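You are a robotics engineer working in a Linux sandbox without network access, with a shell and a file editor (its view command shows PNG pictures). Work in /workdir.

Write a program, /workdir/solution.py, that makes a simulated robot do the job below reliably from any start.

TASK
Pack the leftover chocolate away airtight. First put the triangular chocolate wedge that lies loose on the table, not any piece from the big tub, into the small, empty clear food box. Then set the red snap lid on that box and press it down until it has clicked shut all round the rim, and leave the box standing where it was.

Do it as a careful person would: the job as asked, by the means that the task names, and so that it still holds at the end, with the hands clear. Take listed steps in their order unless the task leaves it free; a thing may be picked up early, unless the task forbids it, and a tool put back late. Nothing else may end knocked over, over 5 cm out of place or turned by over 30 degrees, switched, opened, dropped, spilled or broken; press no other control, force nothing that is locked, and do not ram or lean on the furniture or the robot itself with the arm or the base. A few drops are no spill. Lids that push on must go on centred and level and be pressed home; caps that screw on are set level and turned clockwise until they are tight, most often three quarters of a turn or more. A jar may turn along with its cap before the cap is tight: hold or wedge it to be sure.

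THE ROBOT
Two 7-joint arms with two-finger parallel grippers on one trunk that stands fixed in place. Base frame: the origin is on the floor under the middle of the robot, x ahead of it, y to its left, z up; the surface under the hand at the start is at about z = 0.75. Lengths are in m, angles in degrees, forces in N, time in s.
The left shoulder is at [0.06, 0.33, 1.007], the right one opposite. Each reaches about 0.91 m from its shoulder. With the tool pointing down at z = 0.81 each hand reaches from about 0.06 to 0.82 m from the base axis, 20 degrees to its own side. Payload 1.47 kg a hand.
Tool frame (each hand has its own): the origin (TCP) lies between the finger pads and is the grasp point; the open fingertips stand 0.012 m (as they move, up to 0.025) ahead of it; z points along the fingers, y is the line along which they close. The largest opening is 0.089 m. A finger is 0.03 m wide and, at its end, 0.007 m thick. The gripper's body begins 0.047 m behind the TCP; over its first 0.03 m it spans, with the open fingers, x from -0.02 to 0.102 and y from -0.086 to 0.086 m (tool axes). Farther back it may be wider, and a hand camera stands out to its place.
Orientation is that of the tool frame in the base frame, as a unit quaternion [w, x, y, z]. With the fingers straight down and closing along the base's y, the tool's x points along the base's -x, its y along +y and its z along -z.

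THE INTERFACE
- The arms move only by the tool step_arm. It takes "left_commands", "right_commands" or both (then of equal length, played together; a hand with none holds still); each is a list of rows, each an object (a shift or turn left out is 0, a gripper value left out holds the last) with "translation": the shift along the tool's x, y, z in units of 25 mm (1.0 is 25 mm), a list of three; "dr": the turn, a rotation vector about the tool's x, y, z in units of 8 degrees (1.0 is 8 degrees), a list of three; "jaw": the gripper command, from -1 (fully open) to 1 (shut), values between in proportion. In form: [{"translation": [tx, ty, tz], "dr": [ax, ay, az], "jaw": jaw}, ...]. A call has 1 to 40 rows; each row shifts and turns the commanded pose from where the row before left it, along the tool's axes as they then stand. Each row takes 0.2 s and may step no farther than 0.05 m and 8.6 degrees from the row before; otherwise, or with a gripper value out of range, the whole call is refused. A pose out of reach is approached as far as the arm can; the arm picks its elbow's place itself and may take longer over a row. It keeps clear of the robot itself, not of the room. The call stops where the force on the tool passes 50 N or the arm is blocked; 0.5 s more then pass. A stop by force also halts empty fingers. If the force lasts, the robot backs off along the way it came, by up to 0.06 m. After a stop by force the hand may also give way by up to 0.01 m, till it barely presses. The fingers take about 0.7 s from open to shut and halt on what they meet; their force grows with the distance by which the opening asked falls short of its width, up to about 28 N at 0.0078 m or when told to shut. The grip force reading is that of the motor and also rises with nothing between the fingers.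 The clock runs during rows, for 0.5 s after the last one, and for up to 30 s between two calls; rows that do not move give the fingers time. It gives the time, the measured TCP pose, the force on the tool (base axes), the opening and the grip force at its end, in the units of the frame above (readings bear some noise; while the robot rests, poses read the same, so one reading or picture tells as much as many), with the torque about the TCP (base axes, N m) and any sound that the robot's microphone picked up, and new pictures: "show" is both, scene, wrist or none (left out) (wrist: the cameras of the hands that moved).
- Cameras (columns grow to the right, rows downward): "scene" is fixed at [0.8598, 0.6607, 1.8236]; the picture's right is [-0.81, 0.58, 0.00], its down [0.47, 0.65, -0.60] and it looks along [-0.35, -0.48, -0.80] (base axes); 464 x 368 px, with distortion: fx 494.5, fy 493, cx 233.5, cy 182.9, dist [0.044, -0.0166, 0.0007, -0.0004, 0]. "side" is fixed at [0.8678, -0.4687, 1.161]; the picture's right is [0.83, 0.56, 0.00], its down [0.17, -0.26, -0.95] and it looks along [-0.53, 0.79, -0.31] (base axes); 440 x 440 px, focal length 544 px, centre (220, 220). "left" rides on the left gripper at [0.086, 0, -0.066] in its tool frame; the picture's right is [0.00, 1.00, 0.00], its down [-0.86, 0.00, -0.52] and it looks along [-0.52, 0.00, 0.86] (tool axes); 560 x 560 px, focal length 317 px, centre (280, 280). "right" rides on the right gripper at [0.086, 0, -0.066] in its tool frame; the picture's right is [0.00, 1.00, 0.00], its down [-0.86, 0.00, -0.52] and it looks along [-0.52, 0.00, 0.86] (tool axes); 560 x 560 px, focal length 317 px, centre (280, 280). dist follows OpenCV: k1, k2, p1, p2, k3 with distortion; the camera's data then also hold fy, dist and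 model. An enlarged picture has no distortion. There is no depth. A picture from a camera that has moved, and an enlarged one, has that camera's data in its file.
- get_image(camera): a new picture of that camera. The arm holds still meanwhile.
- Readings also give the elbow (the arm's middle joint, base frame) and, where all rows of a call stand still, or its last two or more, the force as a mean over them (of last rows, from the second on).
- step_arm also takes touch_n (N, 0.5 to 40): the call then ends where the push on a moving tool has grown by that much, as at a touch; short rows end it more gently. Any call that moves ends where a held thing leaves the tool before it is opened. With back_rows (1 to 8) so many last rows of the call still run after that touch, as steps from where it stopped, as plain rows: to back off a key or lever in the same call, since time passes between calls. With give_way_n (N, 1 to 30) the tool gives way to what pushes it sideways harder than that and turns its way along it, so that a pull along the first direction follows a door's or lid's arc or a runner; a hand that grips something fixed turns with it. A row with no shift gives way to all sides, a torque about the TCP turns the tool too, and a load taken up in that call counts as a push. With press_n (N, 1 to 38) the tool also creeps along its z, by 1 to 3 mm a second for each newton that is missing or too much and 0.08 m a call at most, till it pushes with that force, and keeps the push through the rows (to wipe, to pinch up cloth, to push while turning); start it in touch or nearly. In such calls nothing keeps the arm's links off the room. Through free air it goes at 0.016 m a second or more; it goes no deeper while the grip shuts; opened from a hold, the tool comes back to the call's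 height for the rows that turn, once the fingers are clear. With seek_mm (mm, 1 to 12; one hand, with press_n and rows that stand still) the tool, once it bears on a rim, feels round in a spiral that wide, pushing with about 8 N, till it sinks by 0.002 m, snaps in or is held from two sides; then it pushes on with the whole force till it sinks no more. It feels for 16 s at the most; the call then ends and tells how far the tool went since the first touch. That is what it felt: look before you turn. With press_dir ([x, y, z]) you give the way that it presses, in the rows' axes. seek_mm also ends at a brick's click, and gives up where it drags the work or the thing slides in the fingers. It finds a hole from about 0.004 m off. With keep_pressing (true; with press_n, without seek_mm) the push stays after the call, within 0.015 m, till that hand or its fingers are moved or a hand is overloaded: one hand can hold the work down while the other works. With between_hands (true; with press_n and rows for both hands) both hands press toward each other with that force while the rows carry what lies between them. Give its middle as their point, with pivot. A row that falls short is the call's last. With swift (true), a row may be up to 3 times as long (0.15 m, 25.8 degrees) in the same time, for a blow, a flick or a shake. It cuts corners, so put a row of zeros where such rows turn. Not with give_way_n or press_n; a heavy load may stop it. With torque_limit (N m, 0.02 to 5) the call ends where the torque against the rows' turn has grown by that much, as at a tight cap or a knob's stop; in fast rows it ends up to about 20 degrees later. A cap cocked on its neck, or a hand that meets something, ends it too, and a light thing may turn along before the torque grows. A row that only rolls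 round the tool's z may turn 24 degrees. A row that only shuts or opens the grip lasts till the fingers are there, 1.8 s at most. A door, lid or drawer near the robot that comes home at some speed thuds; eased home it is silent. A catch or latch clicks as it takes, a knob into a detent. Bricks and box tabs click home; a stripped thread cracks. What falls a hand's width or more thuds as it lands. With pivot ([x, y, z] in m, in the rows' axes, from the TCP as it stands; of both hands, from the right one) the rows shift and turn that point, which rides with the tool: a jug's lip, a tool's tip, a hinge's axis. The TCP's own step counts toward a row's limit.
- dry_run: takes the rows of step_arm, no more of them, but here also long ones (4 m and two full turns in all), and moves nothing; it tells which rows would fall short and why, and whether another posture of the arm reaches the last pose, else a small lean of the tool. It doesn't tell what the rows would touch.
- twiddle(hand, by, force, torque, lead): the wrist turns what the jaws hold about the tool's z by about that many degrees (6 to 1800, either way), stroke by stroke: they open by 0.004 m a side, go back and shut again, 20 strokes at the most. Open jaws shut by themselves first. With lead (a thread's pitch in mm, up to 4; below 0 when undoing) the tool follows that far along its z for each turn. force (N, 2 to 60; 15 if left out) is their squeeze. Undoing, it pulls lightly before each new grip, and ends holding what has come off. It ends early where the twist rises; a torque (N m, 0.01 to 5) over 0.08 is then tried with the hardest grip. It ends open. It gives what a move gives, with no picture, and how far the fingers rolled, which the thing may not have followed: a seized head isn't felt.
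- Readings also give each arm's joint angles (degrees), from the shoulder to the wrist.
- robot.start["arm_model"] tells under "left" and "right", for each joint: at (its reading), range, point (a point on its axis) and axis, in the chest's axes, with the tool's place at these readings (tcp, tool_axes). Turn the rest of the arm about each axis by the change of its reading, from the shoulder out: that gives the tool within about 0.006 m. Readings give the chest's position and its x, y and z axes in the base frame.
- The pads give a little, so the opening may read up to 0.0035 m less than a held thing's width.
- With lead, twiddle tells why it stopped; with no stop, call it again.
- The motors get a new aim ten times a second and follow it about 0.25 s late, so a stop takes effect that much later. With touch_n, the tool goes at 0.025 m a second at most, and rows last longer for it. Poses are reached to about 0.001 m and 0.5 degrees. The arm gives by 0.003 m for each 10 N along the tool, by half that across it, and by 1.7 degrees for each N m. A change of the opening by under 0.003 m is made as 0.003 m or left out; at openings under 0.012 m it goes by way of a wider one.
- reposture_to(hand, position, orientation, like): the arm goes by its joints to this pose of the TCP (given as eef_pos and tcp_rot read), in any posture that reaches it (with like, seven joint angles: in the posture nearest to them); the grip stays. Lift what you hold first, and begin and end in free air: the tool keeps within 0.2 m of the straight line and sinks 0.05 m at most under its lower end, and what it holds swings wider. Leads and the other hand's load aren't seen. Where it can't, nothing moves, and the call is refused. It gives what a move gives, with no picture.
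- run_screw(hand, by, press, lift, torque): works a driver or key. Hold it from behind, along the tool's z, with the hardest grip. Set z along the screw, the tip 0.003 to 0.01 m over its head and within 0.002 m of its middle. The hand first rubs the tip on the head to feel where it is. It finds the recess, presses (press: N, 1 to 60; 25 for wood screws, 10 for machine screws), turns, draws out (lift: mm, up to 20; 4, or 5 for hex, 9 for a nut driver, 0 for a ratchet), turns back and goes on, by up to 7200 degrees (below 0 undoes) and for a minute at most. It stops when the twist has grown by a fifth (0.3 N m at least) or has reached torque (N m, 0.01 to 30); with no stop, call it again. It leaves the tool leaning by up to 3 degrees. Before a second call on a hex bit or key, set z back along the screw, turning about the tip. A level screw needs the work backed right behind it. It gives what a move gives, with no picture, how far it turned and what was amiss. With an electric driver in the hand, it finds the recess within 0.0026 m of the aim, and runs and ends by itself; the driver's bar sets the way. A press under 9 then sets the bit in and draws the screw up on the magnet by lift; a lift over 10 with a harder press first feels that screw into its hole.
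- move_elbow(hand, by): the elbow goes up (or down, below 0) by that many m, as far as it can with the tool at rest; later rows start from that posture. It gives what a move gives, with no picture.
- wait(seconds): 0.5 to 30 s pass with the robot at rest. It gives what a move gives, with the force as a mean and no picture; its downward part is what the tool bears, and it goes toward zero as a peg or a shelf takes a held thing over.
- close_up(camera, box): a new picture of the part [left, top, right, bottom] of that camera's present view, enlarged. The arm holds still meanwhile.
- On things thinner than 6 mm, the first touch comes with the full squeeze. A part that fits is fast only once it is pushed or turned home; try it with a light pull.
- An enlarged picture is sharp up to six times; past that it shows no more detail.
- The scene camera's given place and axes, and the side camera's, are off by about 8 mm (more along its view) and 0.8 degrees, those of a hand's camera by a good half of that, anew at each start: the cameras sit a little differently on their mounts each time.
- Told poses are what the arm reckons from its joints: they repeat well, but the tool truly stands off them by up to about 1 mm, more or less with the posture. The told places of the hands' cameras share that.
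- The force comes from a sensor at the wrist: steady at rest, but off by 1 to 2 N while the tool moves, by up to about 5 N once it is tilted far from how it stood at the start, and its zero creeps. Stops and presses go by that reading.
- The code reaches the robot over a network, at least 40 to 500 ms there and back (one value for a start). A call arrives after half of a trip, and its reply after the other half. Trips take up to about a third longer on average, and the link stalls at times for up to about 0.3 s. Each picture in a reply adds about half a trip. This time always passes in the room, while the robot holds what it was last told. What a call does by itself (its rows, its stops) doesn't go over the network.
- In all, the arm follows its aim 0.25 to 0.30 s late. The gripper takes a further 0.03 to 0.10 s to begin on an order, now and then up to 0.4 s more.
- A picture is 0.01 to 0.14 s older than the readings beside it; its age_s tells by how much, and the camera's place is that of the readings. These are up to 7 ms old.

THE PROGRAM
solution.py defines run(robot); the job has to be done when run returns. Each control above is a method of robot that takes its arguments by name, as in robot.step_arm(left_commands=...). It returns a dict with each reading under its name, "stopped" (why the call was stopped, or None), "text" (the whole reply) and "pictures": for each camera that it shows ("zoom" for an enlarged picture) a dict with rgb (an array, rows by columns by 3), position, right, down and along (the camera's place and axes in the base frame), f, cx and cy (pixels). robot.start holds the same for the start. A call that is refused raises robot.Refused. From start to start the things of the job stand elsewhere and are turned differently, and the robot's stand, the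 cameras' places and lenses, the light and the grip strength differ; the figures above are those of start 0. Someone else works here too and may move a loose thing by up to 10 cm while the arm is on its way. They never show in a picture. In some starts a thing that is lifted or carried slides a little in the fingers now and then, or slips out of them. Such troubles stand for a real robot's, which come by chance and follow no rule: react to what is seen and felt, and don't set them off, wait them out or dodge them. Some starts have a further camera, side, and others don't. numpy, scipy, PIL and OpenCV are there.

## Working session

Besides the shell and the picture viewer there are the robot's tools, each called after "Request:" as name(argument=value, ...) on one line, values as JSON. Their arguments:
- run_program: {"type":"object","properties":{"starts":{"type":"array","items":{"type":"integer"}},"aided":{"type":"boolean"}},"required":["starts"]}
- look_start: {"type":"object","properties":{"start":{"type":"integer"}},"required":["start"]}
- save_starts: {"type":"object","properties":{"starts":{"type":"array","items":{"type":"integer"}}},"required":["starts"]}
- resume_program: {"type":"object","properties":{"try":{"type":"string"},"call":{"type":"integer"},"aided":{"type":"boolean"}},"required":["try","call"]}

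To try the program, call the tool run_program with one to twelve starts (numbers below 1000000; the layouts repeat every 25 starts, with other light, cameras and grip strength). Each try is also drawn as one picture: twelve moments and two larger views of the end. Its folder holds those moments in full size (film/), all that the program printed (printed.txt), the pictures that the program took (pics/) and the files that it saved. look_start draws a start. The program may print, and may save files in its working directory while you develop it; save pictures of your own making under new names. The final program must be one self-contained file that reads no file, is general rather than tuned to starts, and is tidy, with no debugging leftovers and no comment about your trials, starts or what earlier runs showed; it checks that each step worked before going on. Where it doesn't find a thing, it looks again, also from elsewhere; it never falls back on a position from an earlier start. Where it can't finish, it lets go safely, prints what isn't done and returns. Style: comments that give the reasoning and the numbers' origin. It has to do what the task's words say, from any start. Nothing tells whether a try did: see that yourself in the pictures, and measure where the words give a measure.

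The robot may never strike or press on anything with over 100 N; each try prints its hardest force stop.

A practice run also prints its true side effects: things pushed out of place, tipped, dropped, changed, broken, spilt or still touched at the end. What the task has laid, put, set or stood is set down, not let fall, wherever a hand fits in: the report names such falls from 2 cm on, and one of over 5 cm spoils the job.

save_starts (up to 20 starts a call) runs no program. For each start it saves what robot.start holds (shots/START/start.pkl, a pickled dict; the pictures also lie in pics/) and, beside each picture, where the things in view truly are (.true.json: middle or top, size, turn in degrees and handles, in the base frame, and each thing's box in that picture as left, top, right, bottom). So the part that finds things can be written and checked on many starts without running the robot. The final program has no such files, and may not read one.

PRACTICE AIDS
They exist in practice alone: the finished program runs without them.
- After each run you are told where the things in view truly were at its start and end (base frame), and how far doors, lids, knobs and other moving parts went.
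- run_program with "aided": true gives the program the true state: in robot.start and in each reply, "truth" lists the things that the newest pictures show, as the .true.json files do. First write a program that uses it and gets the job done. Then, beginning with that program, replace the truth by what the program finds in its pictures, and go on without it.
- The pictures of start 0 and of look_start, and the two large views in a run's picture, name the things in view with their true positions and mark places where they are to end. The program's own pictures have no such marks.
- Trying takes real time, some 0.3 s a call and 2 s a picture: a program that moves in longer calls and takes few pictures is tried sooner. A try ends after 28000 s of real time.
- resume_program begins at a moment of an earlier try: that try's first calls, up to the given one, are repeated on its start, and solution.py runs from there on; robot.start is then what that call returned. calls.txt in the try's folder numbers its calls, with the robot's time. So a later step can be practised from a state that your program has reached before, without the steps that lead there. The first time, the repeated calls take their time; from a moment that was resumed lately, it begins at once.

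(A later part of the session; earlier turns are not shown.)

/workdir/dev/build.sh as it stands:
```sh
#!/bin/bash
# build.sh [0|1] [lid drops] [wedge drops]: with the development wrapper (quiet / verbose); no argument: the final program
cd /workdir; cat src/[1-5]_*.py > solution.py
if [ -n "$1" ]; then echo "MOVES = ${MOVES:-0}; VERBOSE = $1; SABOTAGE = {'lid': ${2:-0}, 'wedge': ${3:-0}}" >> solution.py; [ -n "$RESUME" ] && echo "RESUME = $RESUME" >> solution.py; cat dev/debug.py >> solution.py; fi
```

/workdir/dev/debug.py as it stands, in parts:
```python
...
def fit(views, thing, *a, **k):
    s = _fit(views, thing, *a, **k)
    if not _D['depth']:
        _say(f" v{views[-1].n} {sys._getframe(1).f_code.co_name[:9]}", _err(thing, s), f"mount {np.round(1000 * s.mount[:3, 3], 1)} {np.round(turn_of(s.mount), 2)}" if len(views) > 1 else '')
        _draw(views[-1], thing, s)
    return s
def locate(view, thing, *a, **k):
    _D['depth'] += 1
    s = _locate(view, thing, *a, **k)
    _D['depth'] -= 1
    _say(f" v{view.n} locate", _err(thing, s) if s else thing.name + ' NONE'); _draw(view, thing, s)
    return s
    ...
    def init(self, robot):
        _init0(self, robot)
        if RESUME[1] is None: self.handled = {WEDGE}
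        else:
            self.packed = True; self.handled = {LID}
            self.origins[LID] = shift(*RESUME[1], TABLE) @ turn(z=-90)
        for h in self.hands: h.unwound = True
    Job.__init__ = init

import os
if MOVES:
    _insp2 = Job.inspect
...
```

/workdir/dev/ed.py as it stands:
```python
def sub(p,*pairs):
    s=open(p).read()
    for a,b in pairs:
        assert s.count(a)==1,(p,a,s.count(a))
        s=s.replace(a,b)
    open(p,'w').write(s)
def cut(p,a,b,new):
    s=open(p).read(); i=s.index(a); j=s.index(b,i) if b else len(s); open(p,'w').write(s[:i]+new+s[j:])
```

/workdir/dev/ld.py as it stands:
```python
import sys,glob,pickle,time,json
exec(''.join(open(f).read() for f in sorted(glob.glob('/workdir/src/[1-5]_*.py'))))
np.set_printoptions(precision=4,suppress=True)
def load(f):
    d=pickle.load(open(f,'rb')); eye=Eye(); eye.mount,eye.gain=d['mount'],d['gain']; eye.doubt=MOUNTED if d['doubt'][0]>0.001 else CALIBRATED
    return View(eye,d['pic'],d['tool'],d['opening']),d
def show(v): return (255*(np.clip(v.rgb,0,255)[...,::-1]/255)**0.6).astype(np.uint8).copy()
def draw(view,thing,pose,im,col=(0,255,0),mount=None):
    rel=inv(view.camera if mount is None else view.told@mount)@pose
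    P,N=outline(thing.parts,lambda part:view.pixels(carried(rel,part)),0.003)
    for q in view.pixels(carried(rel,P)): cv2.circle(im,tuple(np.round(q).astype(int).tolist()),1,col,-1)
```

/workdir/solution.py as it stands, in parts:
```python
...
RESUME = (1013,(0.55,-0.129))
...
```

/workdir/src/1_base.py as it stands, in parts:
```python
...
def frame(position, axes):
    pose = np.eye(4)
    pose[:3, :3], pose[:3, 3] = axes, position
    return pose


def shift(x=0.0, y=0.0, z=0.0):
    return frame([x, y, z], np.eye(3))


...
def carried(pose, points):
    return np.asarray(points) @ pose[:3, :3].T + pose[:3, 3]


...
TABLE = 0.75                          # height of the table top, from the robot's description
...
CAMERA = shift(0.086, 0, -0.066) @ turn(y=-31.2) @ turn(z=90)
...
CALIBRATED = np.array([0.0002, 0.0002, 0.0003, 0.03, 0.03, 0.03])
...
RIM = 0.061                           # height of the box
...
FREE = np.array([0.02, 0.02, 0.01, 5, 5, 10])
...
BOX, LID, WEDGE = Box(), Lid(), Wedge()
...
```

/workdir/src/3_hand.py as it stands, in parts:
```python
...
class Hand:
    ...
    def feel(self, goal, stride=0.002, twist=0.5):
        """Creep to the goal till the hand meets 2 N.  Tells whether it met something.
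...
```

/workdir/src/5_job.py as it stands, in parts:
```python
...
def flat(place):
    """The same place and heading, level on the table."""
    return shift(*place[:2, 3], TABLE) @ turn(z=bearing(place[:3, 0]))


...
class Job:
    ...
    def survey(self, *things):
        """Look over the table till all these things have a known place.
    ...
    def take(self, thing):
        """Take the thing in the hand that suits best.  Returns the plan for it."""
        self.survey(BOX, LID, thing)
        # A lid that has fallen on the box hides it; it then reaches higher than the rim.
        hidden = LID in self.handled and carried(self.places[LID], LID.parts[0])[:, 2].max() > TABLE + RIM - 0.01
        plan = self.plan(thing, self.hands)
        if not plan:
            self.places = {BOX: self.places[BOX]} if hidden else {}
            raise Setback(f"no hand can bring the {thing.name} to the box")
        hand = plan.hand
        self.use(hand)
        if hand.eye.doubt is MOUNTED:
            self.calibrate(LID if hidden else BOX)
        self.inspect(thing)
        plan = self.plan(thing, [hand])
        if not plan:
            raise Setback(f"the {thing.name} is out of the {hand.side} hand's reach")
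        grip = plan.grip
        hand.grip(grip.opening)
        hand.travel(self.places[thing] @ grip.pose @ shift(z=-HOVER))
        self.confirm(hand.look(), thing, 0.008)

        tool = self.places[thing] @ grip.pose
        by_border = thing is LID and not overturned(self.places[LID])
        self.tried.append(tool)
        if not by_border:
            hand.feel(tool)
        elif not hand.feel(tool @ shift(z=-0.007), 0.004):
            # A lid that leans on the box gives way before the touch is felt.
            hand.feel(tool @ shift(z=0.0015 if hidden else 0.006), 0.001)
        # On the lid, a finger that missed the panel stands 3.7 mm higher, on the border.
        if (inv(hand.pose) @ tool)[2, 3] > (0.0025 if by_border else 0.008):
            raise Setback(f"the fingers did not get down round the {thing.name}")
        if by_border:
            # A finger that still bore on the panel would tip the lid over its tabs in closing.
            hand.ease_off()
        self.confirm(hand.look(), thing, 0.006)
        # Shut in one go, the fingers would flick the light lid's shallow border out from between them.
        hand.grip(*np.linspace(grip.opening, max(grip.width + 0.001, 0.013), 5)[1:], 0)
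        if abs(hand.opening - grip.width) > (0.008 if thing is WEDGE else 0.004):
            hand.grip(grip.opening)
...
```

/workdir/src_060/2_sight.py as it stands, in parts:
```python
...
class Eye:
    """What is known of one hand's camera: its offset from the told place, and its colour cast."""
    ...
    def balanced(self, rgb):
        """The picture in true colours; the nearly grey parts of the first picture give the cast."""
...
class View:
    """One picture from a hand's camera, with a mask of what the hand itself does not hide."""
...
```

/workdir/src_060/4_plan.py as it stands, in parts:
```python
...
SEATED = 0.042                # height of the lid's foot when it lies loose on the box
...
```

```bash
cd /workdir && python - <<'EOF'
exec(open('dev/ed.py').read())
sub('src/5_job.py',
('''        self.survey(BOX, LID, thing)
        # A lid that has fallen on the box hides it; it then reaches higher than the rim.
        hidden = LID in self.handled and carried(self.places[LID], LID.parts[0])[:, 2].max() > TABLE + RIM - 0.01
        plan = self.plan(thing, self.hands)
''','''        # A lid that has fallen on the box hides it; it then reaches higher than the rim.
        hidden = LID in self.handled and carried(self.places[LID], LID.parts[0])[:, 2].max() > TABLE + RIM - 0.01
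        if hidden:
            self.places.setdefault(BOX, flat(self.places[LID]))
        self.survey(BOX, LID, thing)
        # Such a lid has no known height, so it makes a poor gauge for a camera that is not yet calibrated.
        preferred = [hand for hand in self.hands if hidden and hand.eye.doubt is CALIBRATED]
        plan = self.plan(thing, preferred) or self.plan(thing, self.hands)
'''),
('''            # A lid that leans on the box gives way before the touch is felt.
            hand.feel(tool @ shift(z=0.0015 if hidden else 0.006), 0.001)
        # On the lid, a finger that missed the panel stands 3.7 mm higher, on the border.
        if (inv(hand.pose) @ tool)[2, 3] > (0.0025 if by_border else 0.008):
''','''            # A lid that leans on the box gives way before the touch is felt: there the depth grows try by try.
            tries = sum(norm((earlier - tool)[:3, 3]) < 0.065 for earlier in self.tried)
            hand.feel(tool @ shift(z=min(0.0015 * tries, 0.006) if hidden else 0.006), 0.001)
        if (inv(hand.pose) @ tool)[2, 3] > 0.008:
'''))
EOF
sed -n '/def plan(self/,/return plan$/p' src/5_job.py; dev/build.sh 0 0 0
```

```text
    def plan(self, thing, hands):
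        origin = flat(self.origins[LID]) if thing is LID else self.places[WEDGE]
        return (plan_move(hands, thing, self.places, self.tried)
                or plan_relay(hands, self.hands, thing, self.places, self.tried, origin))

    def take(self, thing):
        """Take the thing in the hand that suits best.  Returns the plan for it."""
        # A lid that has fallen on the box hides it; it then reaches higher than the rim.
        hidden = LID in self.handled and carried(self.places[LID], LID.parts[0])[:, 2].max() > TABLE + RIM - 0.01
        if hidden:
            self.places.setdefault(BOX, flat(self.places[LID]))
        self.survey(BOX, LID, thing)
        # Such a lid has no known height, so it makes a poor gauge for a camera that is not yet calibrated.
        preferred = [hand for hand in self.hands if hidden and hand.eye.doubt is CALIBRATED]
        plan = self.plan(thing, preferred) or self.plan(thing, self.hands)
        if not plan:
            self.places = {BOX: self.places[BOX]} if hidden else {}
            raise Setback(f"no hand can bring the {thing.name} to the box")
        hand = plan.hand
        self.use(hand)
        if hand.eye.doubt is MOUNTED:
            self.calibrate(LID if hidden else BOX)
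        self.inspect(thing)
        plan = self.plan(thing, [hand])
        if not plan:
            raise Setback(f"the {thing.name} is out of the {hand.side} hand's reach")
        grip = plan.grip
        hand.grip(grip.opening)
        hand.travel(self.places[thing] @ grip.pose @ shift(z=-HOVER))
        self.confirm(hand.look(), thing, 0.008)

        tool = self.places[thing] @ grip.pose
        by_border = thing is LID and not overturned(self.places[LID])
        self.tried.append(tool)
        if not by_border:
            hand.feel(tool)
        elif not hand.feel(tool @ shift(z=-0.007), 0.004):
            # A lid that leans on the box gives way before the touch is felt: there the depth grows try by try.
            tries = sum(norm((earlier - tool)[:3, 3]) < 0.065 for earlier in self.tried)
            hand.feel(tool @ shift(z=min(0.0015 * tries, 0.006) if hidden else 0.006), 0.001)
        if (inv(hand.pose) @ tool)[2, 3] > 0.008:
            raise Setback(f"the fingers did not get down round the {thing.name}")
        if by_border:
            # A finger that still bore on the panel would tip the lid over its tabs in closing.
            hand.ease_off()
        self.confirm(hand.look(), thing, 0.006)
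        # Shut in one go, the fingers would flick the light lid's shallow border out from between them.
        hand.grip(*np.linspace(grip.opening, max(grip.width + 0.001, 0.013), 5)[1:], 0)
        if abs(hand.opening - grip.width) > (0.008 if thing is WEDGE else 0.004):
            hand.grip(grip.opening)
            raise Setback(f"the grip on the {thing.name} is wrong")
        self.handled.add(thing)
        hand.load = Load(thing, grip.settle @ inv(hand.pose) @ self.places[thing], hand.opening)
        self.source = hand.pose
        if norm(turn_of(grip.settle)) > 1:
            # Friction may keep the lid from swinging square in the pads.
            self.look_past_load()
        return plan
```

```bash
cd /workdir && dev/build.sh 0 3 0
```

```text
(no output)
```

Request:
run_program(starts=[1013,142,223,230,235,240], aided=true)

```text
start 1013: the program ran to its end; ended at 214 s after 98 calls; force stops 0; side effects: none; picture: runs/068_start1013/film.png
truly, at the start (base frame, m): chocolate wedge middle [0.448, 0.031, 0.761], turned -97.0 degrees; food box middle [0.46, 0.285, 0.78], turned 11.0 degrees; lid middle [0.55, -0.129, 0.768], turned -90.0 degrees
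truly, at the end (base frame, m): chocolate wedge middle [0.454, 0.275, 0.765], turned -95.0 degrees; food box middle [0.462, 0.285, 0.78], turned 11.0 degrees; lid middle [0.462, 0.285, 0.809], turned 11.0 degrees
truly, parts that move: gas knob turns from 0 (shut) to 170 (open) degrees: 0 at the start, 0 to 0 on the way, 0 at the end; cartridge lever slides from 0 (shut) to 34 (open) mm: 34 at the start, 34 to 34 on the way, 34 at the end
   TRUTH t=104.9 lid [0.552, -0.129, 0.768] -90.0 -> [0.538, -0.097, 0.768] -79.0 tilt 0
   FELL rel [ 0.004 -0.39 ] z 0.768 yaw -90 tilt 0 box [0.46, 0.285] 11.0
   FELL rel [0. 0.] z 0.811 yaw 0 tilt 0 box [0.46, 0.285] 11.0
Done: the wedge is in the box and the lid has clicked shut.
end t=214.4 pictures 23 lid [0.462, 0.285, 0.809] 11.0

start 142: the program ran to its end; ended at 566 s after 226 calls; force stops 0; side effects: none; picture: runs/068_start142/film.png
truly, at the start (base frame, m): chocolate wedge middle [0.656, 0.554, 0.761], turned -143.0 degrees; food box middle [0.624, 0.203, 0.78], turned -168.0 degrees; lid middle [0.6, -0.023, 0.768], turned -90.0 degrees
truly, at the end (base frame, m): chocolate wedge middle [0.619, 0.193, 0.765], turned -104.0 degrees; food box middle [0.627, 0.203, 0.78], turned -169.0 degrees
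truly, parts that move: gas knob turns from 0 (shut) to 170 (open) degrees: 0 at the start, 0 to 0 on the way, 0 at the end; cartridge lever slides from 0 (shut) to 34 (open) mm: 34 at the start, 34 to 34 on the way, 34 at the end; cartridge cover turns from 0 (shut) to 100 (open) degrees: -0 at the start, -0 to -0 on the way, -0 at the end
   TRUTH t=111.2 lid [0.601, -0.023, 0.768] -90.0 -> [0.592, 0.307, 0.802] 22.0 tilt 125
   FELL rel [ 0.005 -0.14 ] z 0.758 yaw 5 tilt 180 box [0.624, 0.203] -168.0
   FELL rel [0.081 0.181] z 0.758 yaw 27 tilt 180 box [0.624, 0.203] -168.0
   FELL rel [0.023 0.139] z 0.768 yaw 3 tilt 0 box [0.624, 0.203] -168.0
Done: the wedge is in the box and the lid has clicked shut.
end t=566.1 pictures 56 lid [0.627, 0.203, 0.809] -169.0

start 223: the program ran to its end; ended at 264 s after 123 calls; force stops 0; side effects: none; picture: runs/068_start223/film.png
truly, at the start (base frame, m): chocolate wedge middle [0.606, 0.293, 0.761], turned 144.0 degrees; food box middle [0.531, 0.038, 0.78], turned -11.0 degrees; lid middle [0.427, -0.2, 0.768], turned -90.0 degrees
truly, at the end (base frame, m): chocolate wedge middle [0.544, 0.044, 0.765], turned 62.0 degrees; food box middle [0.533, 0.042, 0.78], turned -13.0 degrees; kitchen scale tare button middle [0.689, -0.495, 0.769], slid to -0.0 (shut 0.0, open 0.002)
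truly, parts that move: kitchen scale tare button slides from 0 (shut) to 2 (open) mm: -0 at the start, -0 to -0 on the way, -0 at the end; cartridge lever slides from 0 (shut) to 34 (open) mm: 34 at the start, 34 to 34 on the way, 34 at the end; cartridge cover turns from 0 (shut) to 100 (open) degrees: -0 at the start, -0 to -0 on the way, -0 at the end
   TRUTH t=102.7 lid [0.428, -0.2, 0.768] -90.0 -> [0.448, -0.173, 0.768] -75.0 tilt 0
   FELL rel [-0.041 -0.223] z 0.768 yaw -64 tilt 0 box [0.531, 0.038] -11.0
Done: the wedge is in the box and the lid has clicked shut.
end t=263.7 pictures 29 lid [0.533, 0.042, 0.809] -13.0

start 230: the program ran to its end; ended at 239 s after 105 calls; force stops 0; side effects: none; picture: runs/068_start230/film.png
truly, at the start (base frame, m): chocolate wedge middle [0.697, 0.175, 0.761], turned 101.0 degrees; food box middle [0.516, 0.154, 0.78], turned -151.0 degrees; lid middle [0.6, -0.037, 0.768], turned -90.0 degrees
truly, at the end (base frame, m): chocolate wedge middle [0.525, 0.16, 0.765], turned 104.0 degrees; food box middle [0.518, 0.152, 0.78], turned -151.0 degrees
truly, parts that move: cartridge lever slides from 0 (shut) to 34 (open) mm: 34 at the start, 34 to 34 on the way, 34 at the end; gas knob turns from 0 (shut) to 170 (open) degrees: 0 at the start, 0 to 0 on the way, 0 at the end; cartridge cover turns from 0 (shut) to 100 (open) degrees: -0 at the start, -0 to -0 on the way, -0 at the end
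   TRUTH t=108.4 lid [0.601, -0.037, 0.768] -90.0 -> [0.518, 0.151, 0.816] 29.0 tilt 9
   FELL rel [-0.     0.004] z 0.816 yaw 0 tilt 9 box [0.516, 0.154] -151.0
Done: the wedge is in the box and the lid has clicked shut.
end t=238.5 pictures 24 lid [0.518, 0.152, 0.809] 29.0

start 235: the program ran to its end; ended at 228 s after 106 calls; force stops 0; side effects: none; picture: runs/068_start235/film.png
truly, at the start (base frame, m): chocolate wedge middle [0.628, 0.391, 0.761], turned 103.0 degrees; food box middle [0.639, 0.188, 0.78], turned -109.0 degrees; lid middle [0.6, -0.011, 0.768], turned -90.0 degrees
truly, at the end (base frame, m): chocolate wedge middle [0.641, 0.195, 0.765], turned 143.0 degrees; food box middle [0.642, 0.186, 0.78], turned -110.0 degrees
truly, parts that move: gas knob turns from 0 (shut) to 170 (open) degrees: 0 at the start, 0 to 0 on the way, 0 at the end
   TRUTH t=102.4 lid [0.601, -0.011, 0.768] -90.0 -> [0.597, 0.002, 0.768] -108.0 tilt 0
   FELL rel [0.19  0.021] z 0.768 yaw 1 tilt 0 box [0.639, 0.188] -109.0
Done: the wedge is in the box and the lid has clicked shut.
end t=228.1 pictures 24 lid [0.642, 0.186, 0.809] -110.0

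start 240: the program ran to its end; ended at 195 s after 90 calls; force stops 0; side effects: none; picture: runs/068_start240/film.png
truly, at the start (base frame, m): chocolate wedge middle [0.551, 0.316, 0.761], turned -168.0 degrees; food box middle [0.532, 0.214, 0.78], turned -176.0 degrees; lid middle [0.6, -0.037, 0.768], turned -90.0 degrees
truly, at the end (base frame, m): chocolate wedge middle [0.517, 0.214, 0.765], turned 117.0 degrees; food box middle [0.534, 0.213, 0.78], turned -176.0 degrees; lid middle [0.534, 0.213, 0.809], turned 5.0 degrees
Done: the wedge is in the box and the lid has clicked shut.
end t=195.2 pictures 20 lid [0.534, 0.213, 0.809] 5.0
```

```bash
cd /workdir && python - <<'EOF'
exec(open('dev/ed.py').read())
sub('dev/debug.py',
('''        for h in self.hands: h.unwound = True
''','''        for h in self.hands: h.unwound = True
        if len(RESUME) > 2:
            d = pickle.load(open(f'/workdir/runs/{RESUME[2]}.pkl', 'rb')); e = self.hands[0].eye
            e.mount, e.doubt, e.gain = d['mount'], CALIBRATED, d['gain']
'''))
EOF
RESUME="(1013,(0.55,-0.129),'068_start1013/v10')" dev/build.sh 0 0 0
```

```text
(no output)
```

Request:
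resume_program(try="065_start1013", call=69, aided=true)

```text
start 1013: the program ran to its end; ended at 276 s after 68 calls; force stops 0; side effects: none; picture: runs/069_start1013/film.png
truly, at the start (base frame, m): chocolate wedge middle [0.448, 0.031, 0.761], turned -97.0 degrees; food box middle [0.46, 0.285, 0.78], turned 11.0 degrees; lid middle [0.55, -0.129, 0.768], turned -90.0 degrees
truly, at the end (base frame, m): food box middle [0.462, 0.283, 0.78], turned 10.0 degrees; lid middle [0.462, 0.283, 0.809], turned 10.0 degrees
truly, parts that move: cartridge lever slides from 0 (shut) to 34 (open) mm: 34 at the start, 34 to 34 on the way, 34 at the end; gas knob turns from 0 (shut) to 170 (open) degrees: 0 at the start, 0 to 0 on the way, 0 at the end
   TRUTH t=185.9 lid [0.457, 0.304, 0.815] 9.0 -> [0.459, 0.316, 0.849] 9.0 tilt 10
Done: the wedge is in the box and the lid has clicked shut.
end t=275.8 pictures 15 lid [0.462, 0.283, 0.809] 10.0
```

```bash
cd /workdir && RESUME="(142,(0.6,-0.023),'068_start142/v10')" dev/build.sh 0 0 0
```

```text
(no output)
```

Request:
resume_program(try="059_start142", call=69, aided=true)

```text
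start 142: the program ran to its end; ended at 282 s after 58 calls; force stops 0; side effects: none; picture: runs/070_start142/film.png
truly, at the start (base frame, m): chocolate wedge middle [0.656, 0.554, 0.761], turned -143.0 degrees; food box middle [0.624, 0.203, 0.78], turned -168.0 degrees; lid middle [0.6, -0.023, 0.768], turned -90.0 degrees
truly, at the end (base frame, m): chocolate wedge middle [0.619, 0.194, 0.765], turned -104.0 degrees; food box middle [0.628, 0.203, 0.78], turned -169.0 degrees
truly, parts that move: gas knob turns from 0 (shut) to 170 (open) degrees: 0 at the start, 0 to 0 on the way, 0 at the end; cartridge lever slides from 0 (shut) to 34 (open) mm: 34 at the start, 34 to 34 on the way, 34 at the end; cartridge cover turns from 0 (shut) to 100 (open) degrees: -0 at the start, -0 to -0 on the way, -0 at the end
   TRUTH t=186.5 lid [0.619, 0.205, 0.82] 12.0 -> [0.622, 0.221, 0.847] 13.0 tilt 10
Done: the wedge is in the box and the lid has clicked shut.
end t=281.6 pictures 12 lid [0.628, 0.203, 0.809] 11.0
```

```bash
cd /workdir && python dev/tgrip.py 68; grep "calibrate box" runs/068_start1013/log.txt | cut -c1-190; ls runs | tail -2
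```

```text
11 table: rise [0.7 0.7 1.  1.2 1.3] dF [-0.5 -0.4  0.   0.3  0.3] bad []
('068_start230', 'F', 1.2, -0.2, 0.012, 9.0, 0.7971)
('069_start1013', 'F', 1.2, 0.1, 0.0119, 12.0, 0.7965)
('070_start142', 'F', 1.0, -0.1, 0.0118, 10.0, 0.8022)
 v4 calibrate box seen 1.00 sup 0.99 col 0.97 at [0.4598 0.2849 0.75  ] yaw 10.7 tilt 0.0 err [-0.2 -0.1  0.5] -0.3 truetilt 0 mount [-1.2  1.7 -1.3] [ 1.13 -0.03 -0.13]
 v5 calibrate box seen 1.00 sup 0.99 col 0.97 at [0.4598 0.2845 0.75  ] yaw 10.7 tilt 0.0 err [-0.2 -0.5  0.5] -0.3 truetilt 0 mount [-2.2 -0.  -1.6] [ 0.8   0.22 -0.1 ]
069_start1013
070_start142
```

```bash
cd /workdir && dev/build.sh && cp -r src src_071 && cp solution.py final_071.py && awk 'length>120{print FILENAME": "FNR": "length}' solution.py; grep -c "truth\|pickle" solution.py; tail -12 solution.py
```

```text
0
                break


def run(robot):
    job = Job(robot)
    job.work()
    if job.shut:
        print("Done: the wedge is in the box and the lid has clicked shut.")
    elif job.packed:
        print("Not done: the wedge is in the box, but the lid is not snapped shut on it.")
    else:
        print("Not done: the wedge is not in the box, and the lid is not on it.")
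```

Request:
run_program(starts=[2016,2017,2018,2019,2020,2021,2022,2023,2024], aided=false)

```text
start 2016: the program ran to its end; ended at 266 s after 106 calls; force stops 0; side effects: none; picture: runs/071_start2016/film.png
truly, at the start (base frame, m): chocolate wedge middle [0.765, 0.42, 0.761], turned -65.0 degrees; food box middle [0.667, 0.127, 0.78], turned -163.0 degrees; lid middle [0.65, -0.102, 0.768], turned -90.0 degrees
truly, at the end (base frame, m): chocolate wedge middle [0.663, 0.115, 0.765], turned -87.0 degrees; food box middle [0.669, 0.125, 0.78], turned -163.0 degrees
truly, parts that move: gas knob turns from 0 (shut) to 170 (open) degrees: 0 at the start, 0 to 0 on the way, 0 at the end; cartridge lever slides from 0 (shut) to 34 (open) mm: 34 at the start, 34 to 34 on the way, 34 at the end; cartridge cover turns from 0 (shut) to 100 (open) degrees: -0 at the start, -0 to -0 on the way, -0 at the end
Setback: the lid slipped out of the fingers.
Done: the wedge is in the box and the lid has clicked shut.

start 2017: the program ran to its end; ended at 240 s after 106 calls; force stops 0; side effects: none; picture: runs/071_start2017/film.png
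truly, at the start (base frame, m): chocolate wedge middle [0.656, 0.554, 0.761], turned -143.0 degrees; food box middle [0.624, 0.203, 0.78], turned -168.0 degrees; lid middle [0.6, -0.023, 0.768], turned -90.0 degrees
truly, at the end (base frame, m): chocolate wedge middle [0.619, 0.193, 0.765], turned -104.0 degrees; food box middle [0.627, 0.202, 0.78], turned -169.0 degrees
truly, parts that move: gas knob turns from 0 (shut) to 170 (open) degrees: 0 at the start, 0 to 0 on the way, 0 at the end; cartridge lever slides from 0 (shut) to 34 (open) mm: 34 at the start, 34 to 34 on the way, 34 at the end; cartridge cover turns from 0 (shut) to 100 (open) degrees: -0 at the start, -0 to -0 on the way, -0 at the end
Setback: the lid slipped out of the fingers.
Done: the wedge is in the box and the lid has clicked shut.

start 2018: the program ran to its end; ended at 246 s after 106 calls; force stops 0; side effects: none; picture: runs/071_start2018/film.png
truly, at the start (base frame, m): chocolate wedge middle [0.556, -0.022, 0.761], turned 44.0 degrees; food box middle [0.677, 0.092, 0.78], turned 100.0 degrees; lid middle [0.537, -0.2, 0.768], turned -90.0 degrees
truly, at the end (base frame, m): chocolate wedge middle [0.69, 0.084, 0.765], turned -5.0 degrees; food box middle [0.68, 0.091, 0.78], turned 100.0 degrees
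truly, parts that move: cartridge lever slides from 0 (shut) to 34 (open) mm: 34 at the start, 34 to 34 on the way, 34 at the end; gas knob turns from 0 (shut) to 170 (open) degrees: 0 at the start, 0 to 0 on the way, 0 at the end
Setback: the lid slipped out of the fingers.
Done: the wedge is in the box and the lid has clicked shut.

start 2019: the program ran to its end; ended at 288 s after 115 calls; force stops 0; side effects: none; picture: runs/071_start2019/film.png
truly, at the start (base frame, m): chocolate wedge middle [0.573, 0.284, 0.761], turned 80.0 degrees; food box middle [0.549, 0.1, 0.78], turned -136.0 degrees; lid middle [0.6, -0.232, 0.763], turned -90.0 degrees
truly, at the end (base frame, m): chocolate wedge middle [0.555, 0.112, 0.765], turned 120.0 degrees; food box middle [0.551, 0.103, 0.78], turned -135.0 degrees
truly, parts that move: kitchen scale tare button slides from 0 (shut) to 2 (open) mm: -0 at the start, -0 to -0 on the way, -0 at the end
Setback: the lid slipped out of the fingers.
Done: the wedge is in the box and the lid has clicked shut.

start 2020: the program ran to its end; ended at 210 s after 97 calls; force stops 0; side effects: none; picture: runs/071_start2020/film.png
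truly, at the start (base frame, m): chocolate wedge middle [0.662, 0.242, 0.761], turned -85.0 degrees; food box middle [0.506, 0.12, 0.78], turned 54.0 degrees; lid middle [0.55, -0.134, 0.768], turned -90.0 degrees
truly, at the end (base frame, m): chocolate wedge middle [0.509, 0.108, 0.765], turned -52.0 degrees; food box middle [0.508, 0.12, 0.78], turned 54.0 degrees
truly, parts that move: cartridge cover turns from 0 (shut) to 100 (open) degrees: -0 at the start, -0 to -0 on the way, -0 at the end
Done: the wedge is in the box and the lid has clicked shut.

start 2021: the program ran to its end; ended at 268 s after 114 calls; force stops 0; side effects: none; picture: runs/071_start2021/film.png
truly, at the start (base frame, m): chocolate wedge middle [0.62, 0.356, 0.761], turned -177.0 degrees; food box middle [0.571, 0.185, 0.78], turned 120.0 degrees; lid middle [0.6, -0.097, 0.768], turned -90.0 degrees
truly, at the end (base frame, m): chocolate wedge middle [0.566, 0.192, 0.765], turned -167.0 degrees; food box middle [0.575, 0.186, 0.78], turned 118.0 degrees
truly, parts that move: cartridge lever slides from 0 (shut) to 34 (open) mm: 34 at the start, 34 to 34 on the way, 34 at the end; kitchen scale tare button slides from 0 (shut) to 2 (open) mm: -0 at the start, -0 to -0 on the way, -0 at the end
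Setback: the lid slipped out of the fingers.
Done: the wedge is in the box and the lid has clicked shut.

start 2022: the program ran to its end; ended at 206 s after 91 calls; force stops 0; side effects: none; picture: runs/071_start2022/film.png
truly, at the start (base frame, m): chocolate wedge middle [0.6, 0.326, 0.761], turned 153.0 degrees; food box middle [0.623, 0.161, 0.78], turned 158.0 degrees; lid middle [0.65, -0.096, 0.768], turned -90.0 degrees
truly, at the end (base frame, m): chocolate wedge middle [0.616, 0.16, 0.765], turned -128.0 degrees; food box middle [0.626, 0.16, 0.78], turned 157.0 degrees
truly, parts that move: cartridge lever slides from 0 (shut) to 34 (open) mm: 34 at the start, 34 to 34 on the way, 34 at the end; gas knob turns from 0 (shut) to 170 (open) degrees: 0 at the start, 0 to 0 on the way, 0 at the end
Done: the wedge is in the box and the lid has clicked shut.

start 2023: the program ran to its end; ended at 187 s after 89 calls; force stops 0; side effects: none; picture: runs/071_start2023/film.png
truly, at the start (base frame, m): chocolate wedge middle [0.605, 0.293, 0.761], turned 144.0 degrees; food box middle [0.531, 0.038, 0.78], turned -11.0 degrees; lid middle [0.427, -0.2, 0.768], turned -90.0 degrees
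truly, at the end (base frame, m): chocolate wedge middle [0.543, 0.04, 0.765], turned 63.0 degrees; food box middle [0.532, 0.037, 0.78], turned -12.0 degrees
truly, parts that move: kitchen scale tare button slides from 0 (shut) to 2 (open) mm: -0 at the start, -0 to -0 on the way, -0 at the end; cartridge lever slides from 0 (shut) to 34 (open) mm: 34 at the start, 34 to 34 on the way, 34 at the end; gas knob turns from 0 (shut) to 170 (open) degrees: 0 at the start, 0 to 0 on the way, 0 at the end
Done: the wedge is in the box and the lid has clicked shut.

start 2024: the program ran to its end; ended at 211 s after 97 calls; force stops 0; side effects: none; picture: runs/071_start2024/film.png
truly, at the start (base frame, m): chocolate wedge middle [0.713, 0.294, 0.761], turned -175.0 degrees; food box middle [0.586, 0.129, 0.78], turned -148.0 degrees; lid middle [0.65, -0.093, 0.768], turned -90.0 degrees
truly, at the end (base frame, m): chocolate wedge middle [0.595, 0.136, 0.765], turned 106.0 degrees; food box middle [0.589, 0.127, 0.78], turned -148.0 degrees
Done: the wedge is in the box and the lid has clicked shut.
```

Request:
run_program(starts=[2025,2026,2027,2028,2029,2030,2031,2032], aided=false)

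```text
start 2025: the program ran to its end; ended at 205 s after 90 calls; force stops 0; side effects: none; picture: runs/072_start2025/film.png
truly, at the start (base frame, m): chocolate wedge middle [0.698, 0.156, 0.761], turned 20.0 degrees; food box middle [0.519, 0.143, 0.78], turned -170.0 degrees; lid middle [0.6, -0.023, 0.768], turned -90.0 degrees
truly, at the end (base frame, m): chocolate wedge middle [0.529, 0.147, 0.765], turned 84.0 degrees; food box middle [0.52, 0.142, 0.78], turned -170.0 degrees
truly, parts that move: gas knob turns from 0 (shut) to 170 (open) degrees: 0 at the start, 0 to 0 on the way, 0 at the end; cartridge lever slides from 0 (shut) to 34 (open) mm: 34 at the start, 34 to 34 on the way, 34 at the end
Done: the wedge is in the box and the lid has clicked shut.

start 2026: the program ran to its end; ended at 198 s after 90 calls; force stops 0; side effects: none; picture: runs/072_start2026/film.png
truly, at the start (base frame, m): chocolate wedge middle [0.627, 0.454, 0.761], turned -30.0 degrees; food box middle [0.594, 0.235, 0.78], turned 159.0 degrees; lid middle [0.6, -0.104, 0.768], turned -90.0 degrees
truly, at the end (base frame, m): chocolate wedge middle [0.609, 0.238, 0.765], turned 53.0 degrees; food box middle [0.597, 0.235, 0.78], turned 159.0 degrees; lid middle [0.597, 0.235, 0.811], turned -21.0 degrees
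truly, parts that move: gas knob turns from 0 (shut) to 170 (open) degrees: 0 at the start, 0 to 0 on the way, 0 at the end; cartridge lever slides from 0 (shut) to 34 (open) mm: 34 at the start, 34 to 34 on the way, 34 at the end; cartridge cover turns from 0 (shut) to 100 (open) degrees: -0 at the start, -0 to -0 on the way, -0 at the end
Done: the wedge is in the box and the lid has clicked shut.

start 2027: the program ran to its end; ended at 264 s after 106 calls; force stops 0; side effects: none; picture: runs/072_start2027/film.png
truly, at the start (base frame, m): chocolate wedge middle [0.568, 0.103, 0.761], turned 140.0 degrees; food box middle [0.699, 0.049, 0.78], turned 118.0 degrees; lid middle [0.687, -0.2, 0.768], turned -90.0 degrees
truly, at the end (base frame, m): chocolate wedge middle [0.693, 0.053, 0.765], turned -167.0 degrees; food box middle [0.704, 0.047, 0.78], turned 118.0 degrees
truly, parts that move: cartridge lever slides from 0 (shut) to 34 (open) mm: 34 at the start, 34 to 34 on the way, 34 at the end
Setback: the wedge has moved.
Done: the wedge is in the box and the lid has clicked shut.

start 2028: the program ran to its end; ended at 252 s after 114 calls; force stops 0; side effects: none; picture: runs/072_start2028/film.png
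truly, at the start (base frame, m): chocolate wedge middle [0.715, 0.282, 0.761], turned 116.0 degrees; food box middle [0.707, -0.056, 0.78], turned -82.0 degrees; lid middle [0.544, -0.2, 0.768], turned -90.0 degrees
truly, at the end (base frame, m): chocolate wedge middle [0.699, -0.047, 0.765], turned 163.0 degrees; food box middle [0.709, -0.056, 0.78], turned -82.0 degrees
truly, parts that move: cartridge lever slides from 0 (shut) to 34 (open) mm: 34 at the start, 34 to 34 on the way, 34 at the end; gas knob turns from 0 (shut) to 170 (open) degrees: 0 at the start, 0 to 0 on the way, 0 at the end; cartridge cover turns from 0 (shut) to 100 (open) degrees: -0 at the start, -0 to -0 on the way, -0 at the end
Setback: the lid slipped out of the fingers.
Done: the wedge is in the box and the lid has clicked shut.

start 2029: the program ran to its end; ended at 223 s after 106 calls; force stops 0; side effects: none; picture: runs/072_start2029/film.png
truly, at the start (base frame, m): chocolate wedge middle [0.661, 0.259, 0.761], turned 143.0 degrees; food box middle [0.517, 0.192, 0.78], turned -81.0 degrees; lid middle [0.6, -0.086, 0.768], turned -90.0 degrees
truly, at the end (base frame, m): chocolate wedge middle [0.514, 0.199, 0.765], turned 173.0 degrees; food box middle [0.519, 0.192, 0.78], turned -81.0 degrees; lid middle [0.519, 0.192, 0.809], turned -81.0 degrees
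Setback: the lid slipped out of the fingers.
Done: the wedge is in the box and the lid has clicked shut.

start 2030: the program ran to its end; ended at 217 s after 91 calls; force stops 0; side effects: none; picture: runs/072_start2030/film.png
truly, at the start (base frame, m): chocolate wedge middle [0.697, 0.175, 0.761], turned 101.0 degrees; food box middle [0.516, 0.154, 0.78], turned -151.0 degrees; lid middle [0.6, -0.037, 0.768], turned -90.0 degrees
truly, at the end (base frame, m): chocolate wedge middle [0.525, 0.162, 0.765], turned 103.0 degrees; food box middle [0.518, 0.153, 0.78], turned -151.0 degrees
Done: the wedge is in the box and the lid has clicked shut.

start 2031: the program ran to its end; ended at 250 s after 106 calls; force stops 0; side effects: none; picture: runs/072_start2031/film.png
truly, at the start (base frame, m): chocolate wedge middle [0.666, 0.241, 0.761], turned 172.0 degrees; food box middle [0.553, 0.087, 0.78], turned 171.0 degrees; lid middle [0.55, -0.174, 0.768], turned -90.0 degrees
truly, at the end (base frame, m): chocolate wedge middle [0.545, 0.087, 0.765], turned -115.0 degrees; food box middle [0.555, 0.09, 0.78], turned 170.0 degrees
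truly, parts that move: kitchen scale tare button slides from 0 (shut) to 2 (open) mm: -0 at the start, -0 to -0 on the way, -0 at the end; cartridge lever slides from 0 (shut) to 34 (open) mm: 34 at the start, 34 to 34 on the way, 34 at the end; gas knob turns from 0 (shut) to 170 (open) degrees: 0 at the start, 0 to 0 on the way, 0 at the end; cartridge cover turns from 0 (shut) to 100 (open) degrees: -0 at the start, -0 to -0 on the way, -0 at the end
Done: the wedge is in the box and the lid has clicked shut.

start 2032: the program ran to its end; ended at 244 s after 98 calls; force stops 0; side effects: none; picture: runs/072_start2032/film.png
truly, at the start (base frame, m): chocolate wedge middle [0.677, 0.218, 0.761], turned -1.0 degrees; food box middle [0.524, 0.045, 0.78], turned 93.0 degrees; lid middle [0.495, -0.2, 0.768], turned -90.0 degrees
truly, at the end (base frame, m): chocolate wedge middle [0.535, 0.037, 0.765], turned -12.0 degrees; food box middle [0.526, 0.046, 0.78], turned 94.0 degrees
Done: the wedge is in the box and the lid has clicked shut.
```

Request:
run_program(starts=[2033,2034,2035,2036,2037,2038,2039,2040], aided=false)

```text
start 2033: the program ran to its end; ended at 222 s after 105 calls; force stops 0; side effects: none; picture: runs/073_start2033/film.png
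truly, at the start (base frame, m): chocolate wedge middle [0.525, 0.477, 0.761], turned -11.0 degrees; food box middle [0.734, 0.251, 0.78], turned -82.0 degrees; lid middle [0.65, -0.098, 0.768], turned -90.0 degrees
truly, at the end (base frame, m): chocolate wedge middle [0.746, 0.242, 0.765], turned -8.0 degrees; food box middle [0.736, 0.251, 0.78], turned -82.0 degrees
truly, parts that move: cartridge lever slides from 0 (shut) to 34 (open) mm: 34 at the start, 34 to 34 on the way, 34 at the end
Setback: the lid slipped out of the fingers.
Done: the wedge is in the box and the lid has clicked shut.

start 2034: the program ran to its end; ended at 237 s after 98 calls; force stops 0; side effects: none; picture: runs/073_start2034/film.png
truly, at the start (base frame, m): chocolate wedge middle [0.541, 0.34, 0.761], turned -146.0 degrees; food box middle [0.609, 0.161, 0.78], turned -89.0 degrees; lid middle [0.65, -0.159, 0.768], turned -90.0 degrees
truly, at the end (base frame, m): chocolate wedge middle [0.607, 0.17, 0.765], turned 165.0 degrees; food box middle [0.612, 0.16, 0.78], turned -89.0 degrees
Done: the wedge is in the box and the lid has clicked shut.

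start 2035: the program ran to its end; ended at 217 s after 91 calls; force stops 0; side effects: none; picture: runs/073_start2035/film.png
truly, at the start (base frame, m): chocolate wedge middle [0.628, 0.391, 0.761], turned 103.0 degrees; food box middle [0.639, 0.188, 0.78], turned -109.0 degrees; lid middle [0.6, -0.011, 0.768], turned -90.0 degrees
truly, at the end (base frame, m): chocolate wedge middle [0.641, 0.197, 0.765], turned 144.0 degrees; food box middle [0.642, 0.187, 0.78], turned -110.0 degrees
truly, parts that move: gas knob turns from 0 (shut) to 170 (open) degrees: 0 at the start, 0 to 0 on the way, 0 at the end
Done: the wedge is in the box and the lid has clicked shut.

start 2036: the program ran to its end; ended at 235 s after 107 calls; force stops 0; side effects: none; picture: runs/073_start2036/film.png
truly, at the start (base frame, m): chocolate wedge middle [0.506, 0.294, 0.761], turned -120.0 degrees; food box middle [0.655, 0.255, 0.78], turned 50.0 degrees; lid middle [0.641, -0.15, 0.768], turned -90.0 degrees
truly, at the end (base frame, m): chocolate wedge middle [0.658, 0.242, 0.765], turned -55.0 degrees; food box middle [0.658, 0.254, 0.78], turned 50.0 degrees
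truly, parts that move: kitchen scale tare button slides from 0 (shut) to 2 (open) mm: -0 at the start, -0 to -0 on the way, -0 at the end
Setback: the lid slipped out of the fingers.
Done: the wedge is in the box and the lid has clicked shut.

start 2037: the program ran to its end; ended at 214 s after 98 calls; force stops 0; side effects: none; picture: runs/073_start2037/film.png
truly, at the start (base frame, m): chocolate wedge middle [0.603, 0.267, 0.761], turned -103.0 degrees; food box middle [0.451, 0.043, 0.78], turned 92.0 degrees; lid middle [0.55, -0.14, 0.768], turned -90.0 degrees
truly, at the end (base frame, m): chocolate wedge middle [0.461, 0.034, 0.765], turned -13.0 degrees; food box middle [0.453, 0.043, 0.78], turned 92.0 degrees
truly, parts that move: kitchen scale tare button slides from 0 (shut) to 2 (open) mm: -0 at the start, -0 to -0 on the way, -0 at the end; cartridge lever slides from 0 (shut) to 34 (open) mm: 34 at the start, 34 to 34 on the way, 34 at the end; gas knob turns from 0 (shut) to 170 (open) degrees: 0 at the start, 0 to 0 on the way, 0 at the end; cartridge cover turns from 0 (shut) to 100 (open) degrees: -0 at the start, -0 to -0 on the way, -0 at the end
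Done: the wedge is in the box and the lid has clicked shut.

start 2038: the program ran to its end; ended at 223 s after 101 calls; force stops 0; side effects: none; picture: runs/073_start2038/film.png
truly, at the start (base frame, m): chocolate wedge middle [0.448, 0.032, 0.761], turned -97.0 degrees; food box middle [0.46, 0.285, 0.78], turned 11.0 degrees; lid middle [0.55, -0.129, 0.768], turned -90.0 degrees
truly, at the end (base frame, m): chocolate wedge middle [0.454, 0.275, 0.765], turned -95.0 degrees; food box middle [0.462, 0.285, 0.78], turned 11.0 degrees; lid middle [0.462, 0.285, 0.809], turned 11.0 degrees
truly, parts that move: kitchen scale tare button slides from 0 (shut) to 2 (open) mm: -0 at the start, -0 to -0 on the way, -0 at the end
Done: the wedge is in the box and the lid has clicked shut.

start 2039: the program ran to its end; ended at 340 s after 160 calls; force stops 0; side effects: none; picture: runs/073_start2039/film.png
truly, at the start (base frame, m): chocolate wedge middle [0.631, 0.071, 0.761], turned -144.0 degrees; food box middle [0.491, 0.033, 0.78], turned -104.0 degrees; lid middle [0.532, -0.2, 0.768], turned -90.0 degrees
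truly, at the end (base frame, m): chocolate wedge middle [0.491, 0.044, 0.765], turned 150.0 degrees; food box middle [0.493, 0.034, 0.78], turned -104.0 degrees
truly, parts that move: kitchen scale tare button slides from 0 (shut) to 2 (open) mm: -0 at the start, -0 to -0 on the way, -0 at the end
Setback: the lid slipped out of the fingers.
Setback: the lid slipped out of the fingers.
Setback: the lid slipped out of the fingers.
Setback: the lid slipped out of the fingers.
Done: the wedge is in the box and the lid has clicked shut.

start 2040: the program ran to its end; ended at 255 s after 123 calls; force stops 0; side effects: none; picture: runs/073_start2040/film.png
truly, at the start (base frame, m): chocolate wedge middle [0.551, 0.316, 0.761], turned -168.0 degrees; food box middle [0.532, 0.214, 0.78], turned -176.0 degrees; lid middle [0.6, -0.037, 0.768], turned -90.0 degrees
truly, at the end (base frame, m): chocolate wedge middle [0.521, 0.215, 0.765], turned 116.0 degrees; food box middle [0.536, 0.214, 0.78], turned -176.0 degrees; lid middle [0.536, 0.214, 0.809], turned 4.0 degrees
Setback: the lid slipped out of the fingers.
Setback: the lid slipped out of the fingers.
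Done: the wedge is in the box and the lid has clicked shut.
```

```bash
cd /workdir && cat runs/072_start2026/pics/$(ls runs/072_start2026/pics | tail -2 | head -1); echo; cat > dev/tdrop.py <<'EOF'
exec(open('/workdir/dev/ld.py').read())
import multiprocessing as mp
def view(f,eye):
    j=json.load(open(f[:-3]+'json')); j=j.get('camera',j) if isinstance(j.get('camera'),dict) else j
    pic={k:np.array(j[k]) if isinstance(j[k],list) else j[k] for k in ('position','right','down','along','f','cx','cy')}; pic['rgb']=cv2.imread(f)[...,::-1]
    cam=frame(pic['position'],Rotation.from_matrix(np.c_[pic['right'],pic['down'],pic['along']]).as_matrix())
    return View(eye,pic,cam@inv(CAMERA),0.0 if eye.shut else 0.024)
def one(d):
    fs=sorted(glob.glob(d+'/pics/*.png')); eye=Eye(); eye.doubt=CALIBRATED; out=[]
    side=fs[-1].split('_')[-1]; eye.balanced(cv2.imread([f for f in fs if f.endswith(side)][1])[...,::-1])
    for f in fs[-5:]:
        eye.shut=f!=fs[-5]; v=view(f,eye)
        if not out:
            cam=v.camera; ray=cam[:3,:3]@[0,-np.tan(np.radians(8)),1]; mid=cam[:3,3]+ray*(0.819-cam[2,3])/ray[2]
            s=locate(v,LID,mid,0.05,floor=TABLE+SEATED)
        else: s=fit([v],LID,out[-1],FREE,0.008)
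        out.append(s.pose)
    z=np.array([carried(p,[0,0,0.02])[2] for p in out])*1000
    return f"{d[5:]} {fs[-5].split('_')[-1][0]}{side[0]} drop {z[0]-z[4]:.2f}  close {z[1]-z[2]:.2f} {z[1]-z[3]:.2f}"
ds=sorted(sum((glob.glob(f'runs/{n}_start*') for n in sys.argv[1:]),[]))
with mp.Pool(2) as p: print('\n'.join(p.map(one,ds)))
EOF
export OMP_NUM_THREADS=1 OPENBLAS_NUM_THREADS=1; python dev/tdrop.py 064 065 071 072 073
```

```text
{"position": [0.5977, 0.234, 1.0984], "right": [-0.1793, -0.9838, -0.002], "down": [-0.9736, 0.1771, 0.144], "along": [-0.1412, 0.0278, -0.9895], "f": 317.4, "cx": 280.0, "cy": 280.0, "age_s": 0.046}
064_start1000 ll drop 1.36  close 1.41 0.77
064_start1001 ll drop 1.43  close 1.41 0.83
064_start1002 rl drop 19.13  close 11.87 12.07
064_start1003 rr drop -0.02  close -1.40 0.44
064_start1004 ll drop 1.43  close 1.45 1.27
064_start1005 ll drop 1.09  close 1.13 1.18
064_start1006 rr drop 0.28  close 1.51 1.58
064_start1007 rr drop 1.03  close 1.01 0.99
065_start1008 ll drop 1.41  close 1.09 1.84
065_start1009 ll drop 1.22  close 1.40 1.21
065_start1010 ll drop 1.25  close 0.85 1.16
065_start1011 ll drop 1.00  close 1.07 1.17
065_start1012 rr drop 1.50  close 1.44 0.94
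065_start1013 ll drop 1.12  close 1.19 1.37
065_start1014 rr drop 1.16  close 1.22 1.85
065_start1015 ll drop 1.49  close 1.50 0.48
071_start2016 ll drop 1.09  close 1.16 1.44
071_start2017 ll drop 1.31  close 1.34 1.24
071_start2018 ll drop 1.07  close 0.64 1.29
071_start2019 rr drop 1.01  close 0.97 1.28
071_start2020 rr drop 1.47  close 1.28 0.88
071_start2021 ll drop 1.30  close 0.91 1.33
071_start2022 ll drop 1.48  close 1.41 0.62
071_start2023 ll drop 1.35  close 0.70 1.05
071_start2024 rl drop -0.85  close -0.10 0.19
072_start2025 ll drop 1.16  close 1.53 0.65
072_start2026 ll drop 0.09  close 0.12 -0.28
072_start2027 rl drop 0.70  close 1.17 1.42
072_start2028 rr drop 1.31  close 0.69 1.07
072_start2029 ll drop 1.04  close 1.69 1.52
072_start2030 ll drop 1.06  close 1.72 0.62
072_start2031 rr drop 1.09  close 1.54 1.02
072_start2032 rr drop 1.32  close 0.87 1.24
073_start2033 ll drop 1.24  close 1.10 0.96
073_start2034 rl drop 11.71  close 1.13 1.03
073_start2035 ll drop 1.27  close 1.13 0.88
073_start2036 ll drop 1.29  close 1.34 1.18
073_start2037 rr drop 1.41  close 0.77 1.32
073_start2038 ll drop 1.70  close 1.45 1.38
073_start2039 rr drop 1.56  close 1.13 1.37
073_start2040 ll drop 1.16  close 1.57 1.01
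```

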